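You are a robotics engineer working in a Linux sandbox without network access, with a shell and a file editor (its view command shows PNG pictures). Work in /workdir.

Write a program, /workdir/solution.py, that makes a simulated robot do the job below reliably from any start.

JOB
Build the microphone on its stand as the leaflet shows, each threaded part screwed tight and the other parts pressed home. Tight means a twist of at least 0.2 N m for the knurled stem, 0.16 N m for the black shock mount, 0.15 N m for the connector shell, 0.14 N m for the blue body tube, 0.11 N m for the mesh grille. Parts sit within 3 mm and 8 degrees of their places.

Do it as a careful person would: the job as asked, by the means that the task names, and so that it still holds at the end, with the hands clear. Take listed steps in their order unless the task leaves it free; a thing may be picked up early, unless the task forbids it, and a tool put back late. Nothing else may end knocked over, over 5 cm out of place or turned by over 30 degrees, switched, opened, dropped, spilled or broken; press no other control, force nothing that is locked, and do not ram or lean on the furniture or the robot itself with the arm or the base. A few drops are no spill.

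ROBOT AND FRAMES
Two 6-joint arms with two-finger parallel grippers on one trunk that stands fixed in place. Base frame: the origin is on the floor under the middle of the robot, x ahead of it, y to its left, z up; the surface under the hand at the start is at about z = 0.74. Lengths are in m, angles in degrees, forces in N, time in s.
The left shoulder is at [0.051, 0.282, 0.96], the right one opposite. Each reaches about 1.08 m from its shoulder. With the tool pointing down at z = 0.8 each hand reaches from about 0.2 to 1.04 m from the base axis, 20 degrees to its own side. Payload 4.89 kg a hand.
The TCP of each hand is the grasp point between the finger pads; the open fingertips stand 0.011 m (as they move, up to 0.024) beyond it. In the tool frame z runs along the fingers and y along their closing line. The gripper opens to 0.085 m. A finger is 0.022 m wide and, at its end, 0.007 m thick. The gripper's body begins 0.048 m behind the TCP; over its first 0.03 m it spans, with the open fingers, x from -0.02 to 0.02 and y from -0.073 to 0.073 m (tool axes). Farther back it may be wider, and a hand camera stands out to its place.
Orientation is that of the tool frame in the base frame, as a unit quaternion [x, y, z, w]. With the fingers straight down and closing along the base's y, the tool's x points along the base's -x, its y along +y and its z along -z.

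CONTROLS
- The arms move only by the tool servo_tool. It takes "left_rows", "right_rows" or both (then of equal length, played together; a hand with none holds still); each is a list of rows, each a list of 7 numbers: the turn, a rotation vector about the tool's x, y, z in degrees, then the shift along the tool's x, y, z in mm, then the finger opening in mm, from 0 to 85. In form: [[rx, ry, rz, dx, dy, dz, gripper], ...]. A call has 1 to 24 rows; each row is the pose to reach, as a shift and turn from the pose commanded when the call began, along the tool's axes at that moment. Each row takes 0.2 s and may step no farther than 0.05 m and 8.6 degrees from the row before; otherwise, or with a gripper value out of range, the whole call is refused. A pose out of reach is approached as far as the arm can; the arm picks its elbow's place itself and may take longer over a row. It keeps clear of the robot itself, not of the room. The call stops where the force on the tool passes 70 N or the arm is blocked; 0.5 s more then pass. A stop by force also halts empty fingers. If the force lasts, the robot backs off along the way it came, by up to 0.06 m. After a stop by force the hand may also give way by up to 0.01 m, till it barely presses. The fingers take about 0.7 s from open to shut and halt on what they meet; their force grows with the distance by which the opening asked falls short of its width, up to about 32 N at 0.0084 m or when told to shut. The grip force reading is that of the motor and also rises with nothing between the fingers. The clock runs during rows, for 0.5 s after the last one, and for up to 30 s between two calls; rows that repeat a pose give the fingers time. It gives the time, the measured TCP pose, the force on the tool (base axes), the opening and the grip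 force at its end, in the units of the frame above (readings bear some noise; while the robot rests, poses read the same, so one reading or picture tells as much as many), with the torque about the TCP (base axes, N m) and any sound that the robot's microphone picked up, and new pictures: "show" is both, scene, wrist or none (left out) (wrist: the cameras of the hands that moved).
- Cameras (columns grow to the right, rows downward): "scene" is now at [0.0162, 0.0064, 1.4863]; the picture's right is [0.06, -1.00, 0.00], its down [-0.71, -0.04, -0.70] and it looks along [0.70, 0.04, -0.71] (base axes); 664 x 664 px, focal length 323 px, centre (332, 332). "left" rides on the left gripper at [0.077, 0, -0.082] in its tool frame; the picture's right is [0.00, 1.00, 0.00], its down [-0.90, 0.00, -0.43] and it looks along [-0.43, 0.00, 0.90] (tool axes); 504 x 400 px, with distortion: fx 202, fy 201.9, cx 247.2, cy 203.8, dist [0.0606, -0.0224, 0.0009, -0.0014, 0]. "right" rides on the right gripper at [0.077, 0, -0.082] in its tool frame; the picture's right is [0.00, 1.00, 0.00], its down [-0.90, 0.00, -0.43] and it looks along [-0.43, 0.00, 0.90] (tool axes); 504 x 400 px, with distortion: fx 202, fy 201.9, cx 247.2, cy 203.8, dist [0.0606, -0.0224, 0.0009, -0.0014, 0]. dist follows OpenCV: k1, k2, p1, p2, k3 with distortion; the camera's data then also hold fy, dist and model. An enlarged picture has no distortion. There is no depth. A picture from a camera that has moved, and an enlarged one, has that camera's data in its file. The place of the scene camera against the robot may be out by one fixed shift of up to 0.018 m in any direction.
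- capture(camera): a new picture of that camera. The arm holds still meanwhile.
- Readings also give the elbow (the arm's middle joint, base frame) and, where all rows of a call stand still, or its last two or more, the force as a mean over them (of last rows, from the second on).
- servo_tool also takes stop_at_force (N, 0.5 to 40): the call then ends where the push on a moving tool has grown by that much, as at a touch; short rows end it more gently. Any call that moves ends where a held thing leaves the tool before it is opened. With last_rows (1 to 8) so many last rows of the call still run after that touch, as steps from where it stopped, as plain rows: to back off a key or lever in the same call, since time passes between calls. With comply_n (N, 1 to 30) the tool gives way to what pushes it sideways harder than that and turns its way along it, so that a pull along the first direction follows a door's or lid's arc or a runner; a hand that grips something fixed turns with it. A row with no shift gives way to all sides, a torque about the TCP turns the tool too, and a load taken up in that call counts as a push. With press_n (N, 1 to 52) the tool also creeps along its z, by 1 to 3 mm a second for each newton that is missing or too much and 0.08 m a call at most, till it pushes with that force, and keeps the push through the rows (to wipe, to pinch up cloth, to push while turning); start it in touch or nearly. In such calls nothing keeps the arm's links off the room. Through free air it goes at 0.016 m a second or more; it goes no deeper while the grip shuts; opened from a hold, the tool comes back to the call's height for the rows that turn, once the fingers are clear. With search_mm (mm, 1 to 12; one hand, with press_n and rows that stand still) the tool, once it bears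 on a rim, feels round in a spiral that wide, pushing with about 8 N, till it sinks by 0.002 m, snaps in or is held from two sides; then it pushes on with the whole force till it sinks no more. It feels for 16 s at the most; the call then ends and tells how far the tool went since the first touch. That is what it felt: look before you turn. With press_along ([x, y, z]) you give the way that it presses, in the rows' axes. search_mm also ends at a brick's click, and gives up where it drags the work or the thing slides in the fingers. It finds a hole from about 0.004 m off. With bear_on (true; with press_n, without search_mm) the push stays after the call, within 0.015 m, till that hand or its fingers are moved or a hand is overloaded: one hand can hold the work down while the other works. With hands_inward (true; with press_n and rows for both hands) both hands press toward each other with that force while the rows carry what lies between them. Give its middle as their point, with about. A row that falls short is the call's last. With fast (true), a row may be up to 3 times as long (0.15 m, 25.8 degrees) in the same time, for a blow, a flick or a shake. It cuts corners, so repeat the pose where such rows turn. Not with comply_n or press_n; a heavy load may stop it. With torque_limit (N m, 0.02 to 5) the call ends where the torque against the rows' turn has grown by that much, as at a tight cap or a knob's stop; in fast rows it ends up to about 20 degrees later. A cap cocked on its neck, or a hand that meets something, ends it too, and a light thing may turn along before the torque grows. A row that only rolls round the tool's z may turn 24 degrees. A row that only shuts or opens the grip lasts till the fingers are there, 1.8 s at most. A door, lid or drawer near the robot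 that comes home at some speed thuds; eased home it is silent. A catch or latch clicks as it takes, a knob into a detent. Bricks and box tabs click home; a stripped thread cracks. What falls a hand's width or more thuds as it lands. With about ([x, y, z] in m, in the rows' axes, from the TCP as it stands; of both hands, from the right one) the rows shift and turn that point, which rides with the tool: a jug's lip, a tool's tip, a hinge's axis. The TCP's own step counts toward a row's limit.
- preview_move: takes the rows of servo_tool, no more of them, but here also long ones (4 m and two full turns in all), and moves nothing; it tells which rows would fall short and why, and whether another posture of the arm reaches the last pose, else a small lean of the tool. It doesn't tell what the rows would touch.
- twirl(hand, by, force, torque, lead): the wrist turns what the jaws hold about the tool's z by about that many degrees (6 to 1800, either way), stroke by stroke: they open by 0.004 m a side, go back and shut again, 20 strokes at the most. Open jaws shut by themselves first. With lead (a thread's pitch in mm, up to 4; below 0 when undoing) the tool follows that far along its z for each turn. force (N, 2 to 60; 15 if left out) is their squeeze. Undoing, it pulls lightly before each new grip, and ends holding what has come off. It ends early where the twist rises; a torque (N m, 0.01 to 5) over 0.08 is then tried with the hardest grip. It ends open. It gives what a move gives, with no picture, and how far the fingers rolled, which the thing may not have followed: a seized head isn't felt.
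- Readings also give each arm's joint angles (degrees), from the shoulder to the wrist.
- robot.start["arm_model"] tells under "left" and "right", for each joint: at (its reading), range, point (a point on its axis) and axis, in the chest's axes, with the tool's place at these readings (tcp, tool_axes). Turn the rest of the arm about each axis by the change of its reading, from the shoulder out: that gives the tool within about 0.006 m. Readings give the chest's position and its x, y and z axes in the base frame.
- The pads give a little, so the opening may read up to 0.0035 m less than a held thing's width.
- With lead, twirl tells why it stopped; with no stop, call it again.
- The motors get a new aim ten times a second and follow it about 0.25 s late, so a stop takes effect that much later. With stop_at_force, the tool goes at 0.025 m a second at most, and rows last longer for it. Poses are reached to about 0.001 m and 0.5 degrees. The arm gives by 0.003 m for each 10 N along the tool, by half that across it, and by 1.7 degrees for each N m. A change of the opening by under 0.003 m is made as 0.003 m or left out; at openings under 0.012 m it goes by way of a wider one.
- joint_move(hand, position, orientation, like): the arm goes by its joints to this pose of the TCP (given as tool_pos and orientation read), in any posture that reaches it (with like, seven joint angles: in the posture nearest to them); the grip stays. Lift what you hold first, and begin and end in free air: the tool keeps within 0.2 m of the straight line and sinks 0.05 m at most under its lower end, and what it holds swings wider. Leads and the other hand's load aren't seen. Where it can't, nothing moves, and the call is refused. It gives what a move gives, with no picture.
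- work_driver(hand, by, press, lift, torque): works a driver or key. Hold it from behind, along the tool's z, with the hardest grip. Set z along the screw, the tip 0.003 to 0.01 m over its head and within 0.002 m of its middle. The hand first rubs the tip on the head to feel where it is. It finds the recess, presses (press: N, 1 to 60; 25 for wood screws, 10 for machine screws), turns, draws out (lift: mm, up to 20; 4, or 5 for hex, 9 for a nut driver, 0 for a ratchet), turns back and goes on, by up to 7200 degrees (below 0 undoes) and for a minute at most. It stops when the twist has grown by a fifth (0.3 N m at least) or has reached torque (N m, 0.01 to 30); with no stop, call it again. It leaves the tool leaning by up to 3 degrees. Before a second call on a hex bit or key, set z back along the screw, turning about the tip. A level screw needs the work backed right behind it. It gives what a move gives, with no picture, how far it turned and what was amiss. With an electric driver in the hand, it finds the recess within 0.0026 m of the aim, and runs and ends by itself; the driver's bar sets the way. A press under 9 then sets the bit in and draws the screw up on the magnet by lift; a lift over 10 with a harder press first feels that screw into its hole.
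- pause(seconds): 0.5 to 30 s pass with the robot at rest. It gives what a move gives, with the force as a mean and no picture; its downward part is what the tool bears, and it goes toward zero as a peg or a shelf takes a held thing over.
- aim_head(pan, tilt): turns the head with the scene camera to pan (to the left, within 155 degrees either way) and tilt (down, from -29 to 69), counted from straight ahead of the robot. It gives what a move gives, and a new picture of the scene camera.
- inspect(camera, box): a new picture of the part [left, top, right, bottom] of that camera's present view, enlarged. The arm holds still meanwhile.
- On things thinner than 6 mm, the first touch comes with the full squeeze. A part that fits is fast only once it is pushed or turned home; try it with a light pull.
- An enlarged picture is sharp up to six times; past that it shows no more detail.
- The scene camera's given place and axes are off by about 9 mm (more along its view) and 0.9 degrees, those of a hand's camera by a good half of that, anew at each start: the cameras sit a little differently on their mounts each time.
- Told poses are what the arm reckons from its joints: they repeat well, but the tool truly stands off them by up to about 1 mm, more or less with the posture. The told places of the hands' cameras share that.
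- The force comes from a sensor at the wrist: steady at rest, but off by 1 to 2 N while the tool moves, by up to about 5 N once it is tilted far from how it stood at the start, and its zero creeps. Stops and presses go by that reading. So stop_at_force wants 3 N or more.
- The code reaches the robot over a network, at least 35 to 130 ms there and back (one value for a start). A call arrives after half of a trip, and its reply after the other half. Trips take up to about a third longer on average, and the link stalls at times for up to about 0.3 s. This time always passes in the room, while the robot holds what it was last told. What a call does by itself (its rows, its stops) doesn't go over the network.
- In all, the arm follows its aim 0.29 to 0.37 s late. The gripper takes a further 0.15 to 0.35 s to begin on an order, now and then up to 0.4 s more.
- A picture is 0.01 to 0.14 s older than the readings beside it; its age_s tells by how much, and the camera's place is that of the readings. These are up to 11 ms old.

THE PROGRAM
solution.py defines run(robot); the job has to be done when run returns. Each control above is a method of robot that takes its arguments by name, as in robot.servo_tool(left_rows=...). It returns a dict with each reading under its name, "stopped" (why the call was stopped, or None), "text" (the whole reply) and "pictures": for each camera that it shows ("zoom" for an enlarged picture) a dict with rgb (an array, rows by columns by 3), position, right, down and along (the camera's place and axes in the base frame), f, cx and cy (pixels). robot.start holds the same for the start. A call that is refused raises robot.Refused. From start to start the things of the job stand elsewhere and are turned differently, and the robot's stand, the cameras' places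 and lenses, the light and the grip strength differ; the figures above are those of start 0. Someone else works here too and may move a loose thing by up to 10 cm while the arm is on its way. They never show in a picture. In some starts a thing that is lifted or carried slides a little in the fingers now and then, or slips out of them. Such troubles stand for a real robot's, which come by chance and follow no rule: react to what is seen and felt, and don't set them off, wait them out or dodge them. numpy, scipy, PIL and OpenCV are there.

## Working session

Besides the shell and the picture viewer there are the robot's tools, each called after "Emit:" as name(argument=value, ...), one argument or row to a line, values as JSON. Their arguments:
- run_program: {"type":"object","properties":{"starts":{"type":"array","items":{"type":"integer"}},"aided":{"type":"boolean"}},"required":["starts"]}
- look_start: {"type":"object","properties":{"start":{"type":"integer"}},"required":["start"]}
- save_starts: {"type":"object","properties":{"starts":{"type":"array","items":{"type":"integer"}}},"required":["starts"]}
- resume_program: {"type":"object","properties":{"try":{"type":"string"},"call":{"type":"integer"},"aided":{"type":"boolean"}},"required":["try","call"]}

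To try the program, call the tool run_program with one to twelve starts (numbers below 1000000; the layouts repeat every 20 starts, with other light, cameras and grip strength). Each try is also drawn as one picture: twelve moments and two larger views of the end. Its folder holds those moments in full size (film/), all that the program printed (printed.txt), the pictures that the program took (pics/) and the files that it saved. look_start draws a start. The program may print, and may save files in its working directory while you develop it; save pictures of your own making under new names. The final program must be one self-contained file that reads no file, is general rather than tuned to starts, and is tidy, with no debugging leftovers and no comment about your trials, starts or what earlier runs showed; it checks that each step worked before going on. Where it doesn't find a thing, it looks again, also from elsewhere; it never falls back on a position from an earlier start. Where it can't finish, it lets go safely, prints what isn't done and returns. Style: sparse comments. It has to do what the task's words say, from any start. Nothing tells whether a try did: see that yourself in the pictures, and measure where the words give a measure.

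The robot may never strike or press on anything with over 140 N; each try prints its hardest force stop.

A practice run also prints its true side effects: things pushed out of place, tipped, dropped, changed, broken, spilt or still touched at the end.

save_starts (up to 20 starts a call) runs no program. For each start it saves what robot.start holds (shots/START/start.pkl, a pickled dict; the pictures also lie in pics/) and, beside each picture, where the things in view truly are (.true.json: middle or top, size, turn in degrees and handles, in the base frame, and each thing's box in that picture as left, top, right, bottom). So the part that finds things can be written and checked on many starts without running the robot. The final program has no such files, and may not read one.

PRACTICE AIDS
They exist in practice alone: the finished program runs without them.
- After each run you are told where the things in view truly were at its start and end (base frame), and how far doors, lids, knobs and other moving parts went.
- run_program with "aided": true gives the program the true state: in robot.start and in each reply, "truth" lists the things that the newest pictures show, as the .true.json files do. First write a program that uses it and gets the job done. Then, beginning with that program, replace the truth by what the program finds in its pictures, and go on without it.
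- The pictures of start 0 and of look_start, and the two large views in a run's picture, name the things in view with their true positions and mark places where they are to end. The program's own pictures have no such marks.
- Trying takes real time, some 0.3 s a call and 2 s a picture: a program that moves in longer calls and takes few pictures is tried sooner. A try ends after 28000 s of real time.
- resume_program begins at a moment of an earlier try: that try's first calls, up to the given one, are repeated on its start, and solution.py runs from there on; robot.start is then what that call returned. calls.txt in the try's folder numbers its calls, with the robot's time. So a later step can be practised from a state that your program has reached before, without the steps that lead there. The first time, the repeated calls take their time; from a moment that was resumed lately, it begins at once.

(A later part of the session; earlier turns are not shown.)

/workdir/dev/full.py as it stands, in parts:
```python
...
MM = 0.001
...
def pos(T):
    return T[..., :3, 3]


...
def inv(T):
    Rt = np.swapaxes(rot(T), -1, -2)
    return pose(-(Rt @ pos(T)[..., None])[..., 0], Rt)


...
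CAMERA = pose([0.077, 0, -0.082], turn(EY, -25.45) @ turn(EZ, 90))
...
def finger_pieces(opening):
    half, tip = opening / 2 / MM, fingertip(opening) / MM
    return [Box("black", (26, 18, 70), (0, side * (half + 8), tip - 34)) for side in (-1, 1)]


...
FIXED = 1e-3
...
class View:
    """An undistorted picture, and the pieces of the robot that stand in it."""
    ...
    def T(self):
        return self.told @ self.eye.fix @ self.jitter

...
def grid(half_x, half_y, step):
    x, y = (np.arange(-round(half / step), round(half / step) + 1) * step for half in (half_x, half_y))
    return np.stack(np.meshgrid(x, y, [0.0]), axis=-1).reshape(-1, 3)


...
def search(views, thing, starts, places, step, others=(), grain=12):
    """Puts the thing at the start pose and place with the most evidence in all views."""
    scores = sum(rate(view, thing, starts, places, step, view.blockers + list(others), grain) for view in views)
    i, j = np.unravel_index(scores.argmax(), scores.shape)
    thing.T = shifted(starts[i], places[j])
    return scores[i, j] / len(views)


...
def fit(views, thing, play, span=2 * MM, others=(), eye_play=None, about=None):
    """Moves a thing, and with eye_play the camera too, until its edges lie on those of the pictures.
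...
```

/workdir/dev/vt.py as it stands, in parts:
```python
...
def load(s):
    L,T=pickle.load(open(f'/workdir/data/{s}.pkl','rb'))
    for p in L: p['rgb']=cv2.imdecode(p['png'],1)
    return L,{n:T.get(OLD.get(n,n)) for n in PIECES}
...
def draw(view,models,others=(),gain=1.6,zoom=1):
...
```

View /tmp/m.png

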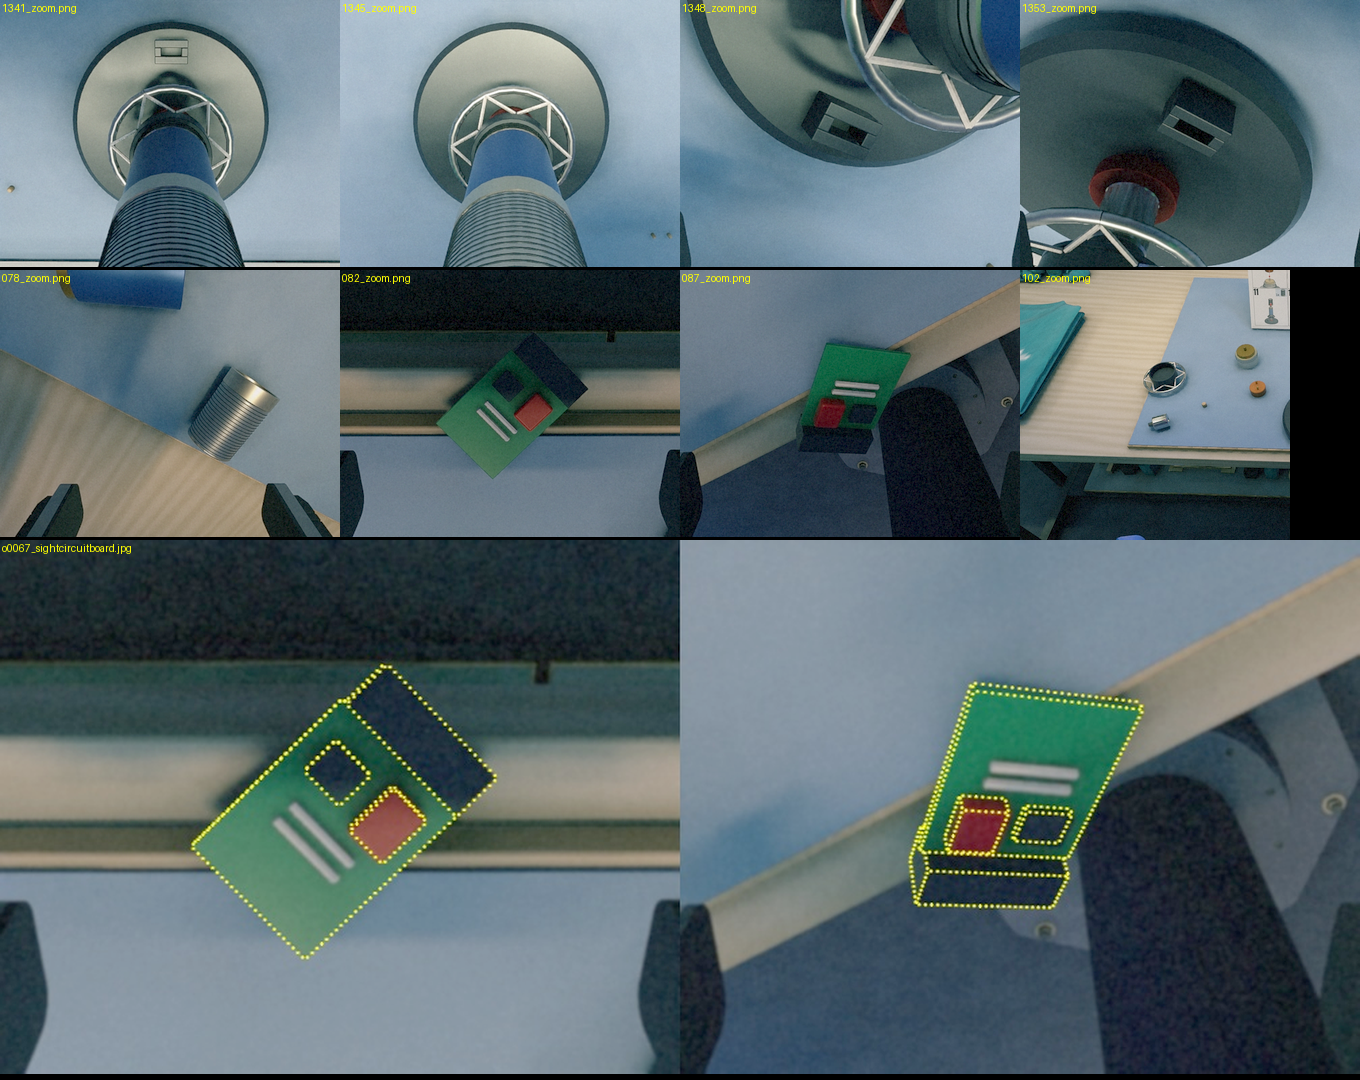

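```bash
cd /workdir/dev; cat vt.py; cat > t_run.py <<'EOF'
"""Helpers to replay pictures of a run offline."""
from mock import *
def job(run,name):
    return pickle.load(open(glob.glob(f'/workdir/runs/{run}/job_{name}_*.pkl')[0],'rb'))
def pic(run,n,eye):
    f=f'/workdir/runs/{run}/pics/{n:03d}_zoom'; p=json.load(open(f+'.json')); p['rgb']=cv2.imread(f+'.png')[...,::-1]
    if 'f' not in p: p['f']=p['focal_px']
    v=View(p,eye); tool=v.told@inv(CAMERA); v.blockers=[(piece,tool) for piece in finger_pieces(.085)]; return v
EOF
cat ../runs/050_start18/pics/1348_zoom.json | head -c 600; python - <<'EOF'
from t_run import *
j=job('050_start18','popscreen'); W=j.world; h=W.hands[1]
V=[pic('050_start18',n,h.eye) for n in (1348,1353)]; st=W.stack; T=st.T
print(fit(V,st,[FIXED]*6,MM)); a=[draw(v,[st]) for v in V]
for sp in (3*MM,1.5*MM): print(fit(V,st,[3, 3, FIXED, FIXED, FIXED, 1],sp),(pos(st.T)-pos(T))/MM)
st.T=T; search(V,st,T[None],grid(.008,.008,2*MM),2*MM,grain=30); print((pos(st.T)-pos(T))/MM)
for sp in (3*MM,1.5*MM): print(fit(V,st,[3, 3, FIXED, FIXED, FIXED, 1],sp),(pos(st.T)-pos(T))/MM)
cv2.imwrite('/tmp/m.png',np.hstack(a)[...,::-1])
EOF
```

```text
import sys,pickle,time,glob,json; sys.path.insert(0,'/workdir/dev')
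from full import *
np.set_printoptions(precision=3,suppress=True,linewidth=200)
OLD={'circuit board':'pcb','pop screen':'pop','bench':'board'}
SETS=(100,102,107,201,203,204,205,206,208,209,211,214,217)
def load(s):
    L,T=pickle.load(open(f'/workdir/data/{s}.pkl','rb'))
    for p in L: p['rgb']=cv2.imdecode(p['png'],1)
    return L,{n:T.get(OLD.get(n,n)) for n in PIECES}
def fingers(tool,width):
    half,tip=width/2/MM,fingertip(width)/MM
    return [(Box('black',(26,18,70),(0,s*(half+8),tip-34)),tool) for s in (-1,1)]
def draw(view,models,others=(),gain=1.6,zoom=1):
    raw=getattr(view,'raw',view.rgb)
    im=np.clip(255*(raw/255.)**(1/gain),0,255).astype(np.uint8)
    im=cv2.resize(im,None,fx=zoom,fy=zoom,interpolation=cv2.INTER_CUBIC)
    for m in models:
        if m.T is None: continue
        px=view.pixel(m.centre()); P,n,_=view.edges(m,m.T,max(5*px/zoom,m.reach/100),view.blockers+list(others))
        for u in view.project(P):
            u=(u+.5)*zoom-.5
            if np.abs(u).max()<5000: cv2.circle(im,tuple(np.round(u*16).astype(int)),10,(255,255,0),-1,cv2.LINE_AA,4)
    return im
def sheet(ims,cols,out='/tmp/m1.png'):
    h=max(i.shape[0] for i in ims); w=max(i.shape[1] for i in ims); rows=-(-len(ims)//cols)
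    W=np.zeros((rows*h,cols*w,3),np.uint8)
    for k,i in enumerate(ims): W[k//cols*h:k//cols*h+i.shape[0],k%cols*w:k%cols*w+i.shape[1]]=i
    cv2.imwrite(out,W[...,::-1])
def mkview(p,eye):
    v=View(p,eye,fingers(p['tool'],p['width']) if p.get('tool') is not None else ()); v.raw=p['rgb']; return v
{"position": [0.5517, 0.075, 0.9392], "right": [0.4562, -0.8261, 0.3308], "down": [-0.8775, -0.3561, 0.3212], "along": [-0.1476, -0.4369, -0.8873], "f": 692.0, "cx": 243.8, "cy": 176.8, "age_s": 0.099}[0.512 0.435]
[0.539 0.447] [0.349 0.433 0.   ]
[0.539 0.447] [0.349 0.434 0.   ]
[-8. -8.  0.]
[0.125 0.127] [-6.386 -6.169  0.   ]
[0.148 0.122] [-5.889 -4.086  0.   ]
```

View /tmp/m.png

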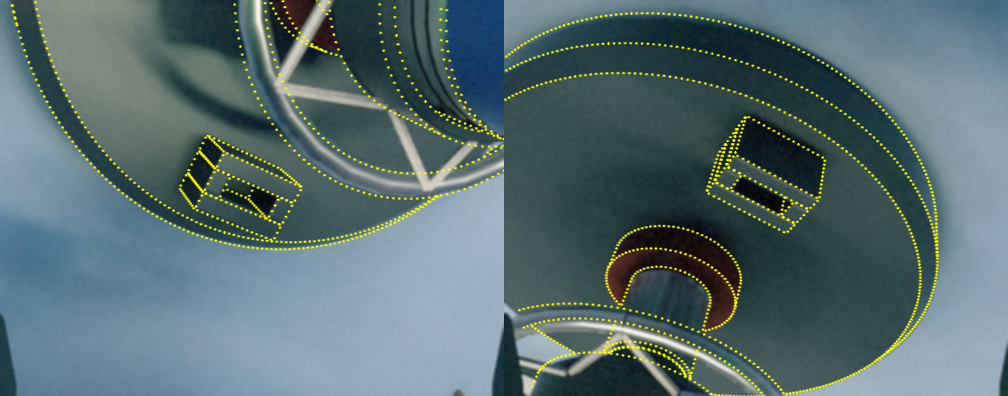

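```bash
cd /workdir; ls; wc -l src/*.py; cat solution.py; cat build.py
```

```text
build.py
data
dev
old
pics
runs
shots
solution.py
src
start0
  122 src/a_geom.py
  122 src/b_arm.py
  124 src/c_shapes.py
   83 src/d_parts.py
  322 src/e_vision.py
  245 src/f_hand.py
  320 src/g_world.py
  170 src/h_plan.py
  398 src/i_job.py
 1906 total
import sys; sys.path.insert(0,'/workdir/dev'); import wrap
def run(robot): wrap.run(robot,verbose=True)
import glob,sys
text='\n\n'.join(open(f).read().strip('\n')+'\n' for f in sorted(glob.glob('/workdir/src/*.py')))
open('/workdir/dev/full.py','w').write(text)
if 'final' in sys.argv: open('/workdir/solution.py','w').write(text)
```

```bash
cd /workdir; cat src/a_geom.py src/b_arm.py src/c_shapes.py
```

```text
"""Builds the studio microphone on its stand, step by step as its leaflet shows."""
from collections import namedtuple
from functools import cached_property

import cv2
import numpy as np
from scipy import ndimage
from scipy.spatial.transform import Rotation

MM = 0.001
EX, EY, EZ = np.eye(3)
DOWN = np.diag([-1.0, 1.0, -1.0])


class Trouble(Exception):
    """A step went wrong and may be tried again."""


# ---------------------------------------------------------------- geometry

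def unit(v):
    v = np.asarray(v, float)
    return v / np.maximum(np.linalg.norm(v, axis=-1, keepdims=True), 1e-12)


def norm(v):
    return np.linalg.norm(v, axis=-1)


def turn(axis, degrees):
    return Rotation.from_rotvec(np.multiply.outer(np.radians(degrees), axis)).as_matrix()


def rotvec(R):
    return Rotation.from_matrix(R).as_rotvec(degrees=True)


def wrap(degrees, period=360.0):
    return (degrees + period / 2) % period - period / 2


def heading(v):
    return np.degrees(np.arctan2(v[..., 1], v[..., 0]))


def angle_between(a, b):
    return np.degrees(np.arccos(np.clip(np.sum(unit(a) * unit(b), axis=-1), -1, 1)))


def pose(p=(0, 0, 0), R=np.eye(3)):
    p, R = np.asarray(p, float), np.asarray(R, float)
    T = np.zeros(np.broadcast_shapes(p.shape[:-1], R.shape[:-2]) + (4, 4))
    T[..., :3, :3], T[..., :3, 3], T[..., 3, 3] = R, p, 1
    return T


def pos(T):
    return T[..., :3, 3]


def rot(T):
    return T[..., :3, :3]


def axis_of(T, i=2):
    return T[..., :3, i]


def inv(T):
    Rt = np.swapaxes(rot(T), -1, -2)
    return pose(-(Rt @ pos(T)[..., None])[..., 0], Rt)


def apply(T, points):
    return points @ np.swapaxes(rot(T), -1, -2) + pos(T)[..., None, :]


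def shifted(T, by):
    return pose(pos(T) + by, rot(T))


def twist(x):
    """The pose for a shift x[:3] and a rotation vector x[3:], in radians."""
    return pose(x[:3], Rotation.from_rotvec(x[3:]).as_matrix())


def swing(a, b):
    """The least rotation that takes direction a to direction b."""
    n = np.cross(a, b)
    if norm(n) < 1e-9:
        n = np.cross(a, EX if abs(unit(a)[0]) < 0.9 else EY)
    return turn(unit(n), angle_between(a, b))


def between(A, B, n):
    """n poses on the straight way from A to B, the last one being B."""
    s = np.arange(1, n + 1)[:, None] / n
    w = np.radians(rotvec(rot(A).T @ rot(B)))
    return pose(pos(A) + s * (pos(B) - pos(A)), rot(A) @ Rotation.from_rotvec(s * w).as_matrix())


def gap(A, B):
    """Distance and angle between poses."""
    trace = np.sum(rot(A) * rot(B), axis=(-1, -2))
    return norm(pos(A) - pos(B)), np.degrees(np.arccos(np.clip((trace - 1) / 2, -1, 1)))


class Solid:
    """An obstacle: a box (three half sizes) or a cylinder along its z (radius, half height)."""

    def __init__(self, T, half):
        self.T, self.half = T, np.asarray(half, float)

    def distance(self, points):
        q = np.abs((points - pos(self.T)) @ rot(self.T))
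        if len(self.half) == 2:
            q = np.stack([np.hypot(q[..., 0], q[..., 1]), q[..., 2]], axis=-1)
        q = q - self.half
        return norm(np.maximum(q, 0)) + np.minimum(q.max(axis=-1), 0)

    def at(self, T):
        return Solid(T @ self.T, self.half)
# ---------------------------------------------------------------- the robot's body

CAMERA = pose([0.077, 0, -0.082], turn(EY, -25.45) @ turn(EZ, 90))
WIDEST = 0.085
PARKED = np.array([0.38, 0.4, 1.33])
HAND_OUTLINE = np.array([(0, 0, 0, 30), (0, 40, -5, 28), (0, -40, -5, 28), (0, 45, -60, 42), (0, -45, -60, 42),
                         (0, 0, -105, 62), (0, 0, -170, 48), (82, 0, -101, 28)]) * MM


def fingertip(opening):
    """How far the fingertips stand beyond the TCP."""
    return np.sqrt(0.057 ** 2 - (opening / 2 - 0.0058) ** 2) - 0.0327


def ball_row(a, b, radius, count):
    return [(*(np.array(a) + s * np.subtract(b, a)), radius) for s in np.linspace(0, 1, count)]


def finger_corners(opening):
    return np.array([(x, side * (opening / 2 + y), fingertip(opening))
                     for x in (-11 * MM, 11 * MM) for y in (0, 7.5 * MM) for side in (-1, 1)])


def finger_pieces(opening):
    half, tip = opening / 2 / MM, fingertip(opening) / MM
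    return [Box("black", (26, 18, 70), (0, side * (half + 8), tip - 34)) for side in (-1, 1)]


def finger_balls(opening):
    half, tip, balls = opening / 2 / MM, fingertip(opening) / MM, []
    for side in (-1, 1):
        for x in (-7.5, 0, 7.5):
            balls += ball_row((x, side * (half + 3.7), tip - 3.7), (x, side * (half + 3.7), tip - 34), 3.7, 6)
        for x in (-3.5, 3.5):
            balls += ball_row((x, side * (half + 9), tip - 11), (x, side * (half + 9), tip - 34), 5, 4)
    return np.array(balls) * MM


def hand_balls(opening):
    half, tip, balls = opening / 2 / MM, fingertip(opening) / MM, []
    for side in (-1, 1):
        for x in (-7, 7):
            balls += ball_row((x, side * (half + 8), tip - 45), (x, side * (half + 22), tip - 51), 10, 2)
            balls += ball_row((x, side * (half + 22), tip - 51), (x, side * 61, -80), 11, 4)[1:]
        for x in (-10, 10):
            balls += ball_row((x, side * (half + 7), tip - 48), (x, side * 14, -78), 10, 4)
        balls += ball_row((0, side * 12, -68), (0, side * 22, -88), 22, 2)
    balls += ball_row((0, 0, -128), (0, 0, -190), 43, 4)
    balls += [(82, 0, -101, 26), (55, 0, -113, 14), (-42, 0, -97, 22), (-42, 0, -112, 22)]
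    return np.array(balls) * MM


class Chain:
    """Kinematics of one arm with its elbow up; the right arm is the mirror image of the left."""

    def __init__(self, model, chest):
        point, axis = np.array(model["point"]), np.array(model["axis"])
        self.mirror = np.array([1, np.sign(point[0, 1]), 1])
        self.base = (point[0] + chest) * self.mirror
        self.limits = np.delete(np.array(model["range"]), 2, axis=0)
        across = axis[1]
        flat = lambda v: norm(v - across * (v @ across))
        self.upper, self.fore = flat(point[3] - point[1]), flat(point[4] - point[3])
        self.offset = abs((point[5] - point[0]) @ across)
        self.link = abs((point[6] - point[5]) @ axis[5])
        self.tool = abs((np.array(model["tcp"]) - point[5]) @ axis[6])

    def inverse(self, T):
        """Joint angles for poses, and how far they stay from limits and singularities, in degrees."""
        x, z = axis_of(T, 0) * self.mirror, axis_of(T) * self.mirror
        w = pos(T) * self.mirror - self.tool * z - self.base
        r = np.maximum(norm(w[..., :2]), self.offset + 1e-6)
        pan = np.arctan2(w[..., 1], w[..., 0]) + np.arcsin(self.offset / r)
        e, n = self._plane(pan)
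        dip = np.arctan2(-np.sum(z * e, -1), -z[..., 2])
        link = e * np.cos(dip)[..., None] - EZ * np.sin(dip)[..., None]
        w = w - self.link * link
        out, up = np.sum(w * e, -1), w[..., 2]
        bend = (out ** 2 + up ** 2 - self.upper ** 2 - self.fore ** 2) / (2 * self.upper * self.fore)
        elbow = np.arccos(np.clip(bend, -1, 1))
        lift = np.arctan2(out, up) - np.arctan2(self.fore * np.sin(elbow), self.upper + self.fore * np.cos(elbow))
        q = np.degrees(np.stack([
            -pan, lift, elbow, lift + elbow - dip, np.arccos(np.clip(-np.sum(z * n, -1), -1, 1)),
            np.arctan2(np.sum(x * np.cross(z, link), -1), -np.sum(x * link, -1))], axis=-1))
        slack = np.minimum(q - self.limits[:, 0], self.limits[:, 1] - q).min(axis=-1)
        for room in (q[..., 2] - 12, 157.5 - q[..., 2], q[..., 4] - 10, 145 - q[..., 4], (r - 0.2) * 500):
            slack = np.minimum(slack, room)
        return q, slack

    @staticmethod
    def _plane(pan):
        c, s, o = np.cos(pan), np.sin(pan), np.zeros_like(pan)
        return np.stack([c, s, o], -1), np.stack([-s, c, o], -1)

    def _joints(self, q):
        a = np.radians(q)[..., None]
        e, n = self._plane(-a[..., 0, 0])
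        lift, fore = a[..., 1, :], a[..., 1, :] + a[..., 2, :]
        dip = fore - a[..., 3, :]
        elbow = self.base + self.upper * (e * np.sin(lift) + EZ * np.cos(lift))
        wrist = elbow + self.fore * (e * np.sin(fore) + EZ * np.cos(fore))
        link = e * np.cos(dip) - EZ * np.sin(dip)
        z = -(e * np.sin(dip) + EZ * np.cos(dip)) * np.sin(a[..., 4, :]) - n * np.cos(a[..., 4, :])
        x = -link * np.cos(a[..., 5, :]) + np.cross(z, link) * np.sin(a[..., 5, :])
        return n, elbow, wrist, link, z, x

    def forward(self, q):
        n, _, wrist, link, z, x = self._joints(q)
        p = wrist - self.offset * n + self.link * link + self.tool * z
        x, z = x * self.mirror, z * self.mirror
        return pose(p * self.mirror, np.stack([x, np.cross(z, x), z], axis=-1))

    def balls(self, q):
        """Centres and radii of balls that cover the arm's links."""
        n, elbow, wrist, link, z, _ = self._joints(q)
        corner = wrist - self.offset * n
        head = corner + self.link * link
        rods = [(self.base - 0.138 * n, elbow - 0.138 * n, 0.07, 7), (elbow - 0.16 * n, elbow, 0.07, 3),
                (elbow, wrist, 0.052, 11), (wrist + 0.025 * n, corner, 0.054, 5),
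                (corner - 0.025 * link, head, 0.052, 4), (head - 0.025 * z, head + 0.04 * z, 0.052, 3)]
        centres = [a + s * (b - a) for a, b, _, count in rods for s in np.linspace(0, 1, count)]
        return np.stack(centres, axis=-2) * self.mirror, np.repeat([r[2] for r in rods], [r[3] for r in rods])
# ---------------------------------------------------------------- what things look like

class Lathe:
    """A turned piece, given by the diameters and heights of its profile in mm."""

    def __init__(self, colour, *profile, T=np.eye(4)):
        self.colour, self.T = colour, T
        self.r, self.z = (np.array(profile, float) * [0.5 * MM, MM]).T
        self.flat = np.diff(self.z) == 0
        self.slope = np.diff(self.r) / np.where(self.flat, 1, np.diff(self.z))
        self.middle = np.array([0, 0, (self.z.min() + self.z.max()) / 2])
        self.reach = np.hypot(self.r.max(), np.ptp(self.z) / 2)

    def hit(self, eye, rays):
        """The multiple of each ray at which it first meets the piece."""
        r0, r1, z0, z1, k = self.r[:-1], self.r[1:], self.z[:-1], self.z[1:], self.slope
        dz, dd, de = rays[:, 2:], np.sum(rays[:, :2] ** 2, 1, keepdims=True), rays[:, :2] @ eye[:2, None]
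        a, b = r0 + k * (eye[2] - z0), k * dz
        A, B, C = dd - b * b, de - a * b, eye[:2] @ eye[:2] - a * a
        with np.errstate(all="ignore"):
            t = (z0 - eye[2]) / dz
            rho = np.sqrt(eye[:2] @ eye[:2] + 2 * t * de + t * t * dd)
            best = np.where(self.flat & (t > 0) & ((rho - r0) * (rho - r1) <= 0), t, np.inf)
            for sign in (-1, 1):
                t = (-B + sign * np.sqrt(B * B - A * C)) / A
                z = eye[2] + t * dz
                best = np.where(~self.flat & (t > 0) & (t < best) & ((z - z0) * (z - z1) <= 0), t, best)
        return best.min(axis=1)

    def edges(self, eye, spacing):
        """Points on the rims and the outline, with the direction of the edge at each."""
        out = []
        for r, z in sorted(set(zip(self.r, self.z))):
            n = max(8, int(2 * np.pi * r / spacing))
            ring = turn(EZ, np.arange(n) * 360 / n)
            if r > 0:
                out.append(np.hstack([ring[:, :, 0] * r + EZ * z, ring[:, :, 1]]))
        for i in np.flatnonzero(~self.flat):
            c = (self.r[i] + self.slope[i] * (eye[2] - self.z[i])) / max(norm(eye[:2]), 1e-9)
            for sign in (-1, 1) if abs(c) < 1 else ():
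                way = turn(EZ, heading(eye) + sign * np.degrees(np.arccos(c)))[:, 0]
                out.append(segment(*(way * self.r[j] + EZ * self.z[j] for j in (i, i + 1)), spacing))
        return np.vstack(out)

    def solids(self):
        rims = [(self.r[i:i + 2].max(), *self.z[i:i + 2]) for i in np.flatnonzero(np.diff(self.z) > 0)]
        return [Solid(pose([0, 0, (low + high) / 2]), [r, (high - low) / 2])
                for r, low, high in rims or [(self.r.max(), self.z[0] - MM, self.z[0] + MM)]]

    def hull(self):
        ring = turn(EZ, np.arange(0, 360, 15))[:, :, 0]
        return (ring[:, None] * self.r[:, None] + EZ * self.z[:, None]).reshape(-1, 3)


class Box:
    """A block, given by its size and its middle in mm."""

    def __init__(self, colour, size, middle=(0, 0, 0), T=np.eye(4)):
        self.colour, self.T = colour, T
        self.half, self.middle = np.array(size) * MM / 2, np.array(middle) * MM
        self.reach = norm(self.half)

    def hit(self, eye, rays):
        with np.errstate(all="ignore"):
            a, b = ((self.middle + sign * self.half - eye) / rays for sign in (-1, 1))
        near, far = np.minimum(a, b).max(axis=1), np.maximum(a, b).min(axis=1)
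        return np.where((near <= far) & (near > 0), near, np.inf)

    def edges(self, eye, spacing):
        corners = self.hull()
        return np.vstack([segment(corners[i], corners[i | bit], spacing)
                          for i in range(8) for bit in (1, 2, 4) if not i & bit])

    def solids(self):
        return [Solid(pose(self.middle), self.half)]

    def hull(self):
        return self.middle + self.half * [(x, y, z) for x in (-1, 1) for y in (-1, 1) for z in (-1, 1)]


class Line:
    """An upright line on a cylinder, given by its diameter, bearing and ends in mm."""

    def __init__(self, diameter, bearing, *heights):
        self.ends = [turn(EZ, bearing) @ [diameter / 2 * MM, 0, z * MM] for z in heights]

    def edges(self, eye, spacing):
        return segment(*self.ends, spacing)


def segment(a, b, spacing):
    n = int(norm(b - a) / spacing + 0.3)
    s = (np.arange(n)[:, None] + 0.5) / max(n, 1)
    return np.hstack([a + s * (b - a), np.tile(unit(b - a), (n, 1))])


def rod(colour, diameter, bottom, top, x=0, y=0):
    return Lathe(colour, (0, bottom), (diameter, bottom), (diameter, top), (0, top), T=pose([x * MM, y * MM, 0]))


def facing(z):
    """The frame of a disc that stands on edge at a height in mm, with its faces along y."""
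    return pose([0, 0, z * MM], turn(EX, -90))


def slotted(colour, size, slot, middle):
    """Four walls round an upright slot."""
    (a, b, h), (c, d), (x, y, z) = size, slot, middle
    return ([Box(colour, (a, (b - d) / 2, h), (x, y + s * (b + d) / 4, z)) for s in (-1, 1)]
            + [Box(colour, ((a - c) / 2, d, h), (x + s * (a + c) / 4, y, z)) for s in (-1, 1)])


def first_hit(placed, eye, rays):
    """For rays from an eye, the multiple at which each first meets one of the placed pieces, and which."""
    best, which = np.full(len(rays), np.inf), np.full(len(rays), -1)
    ways = unit(rays)
    for i, (piece, T) in enumerate(placed):
        to = pos(T) + rot(T) @ piece.middle - eye
        near = np.flatnonzero(to @ to - (ways @ to) ** 2 < piece.reach ** 2)
        if len(near):
            t = piece.hit((eye - pos(T)) @ rot(T), rays[near] @ rot(T))
            which[near[t < best[near]]] = i
            best[near] = np.minimum(best[near], t)
    return best, which
```

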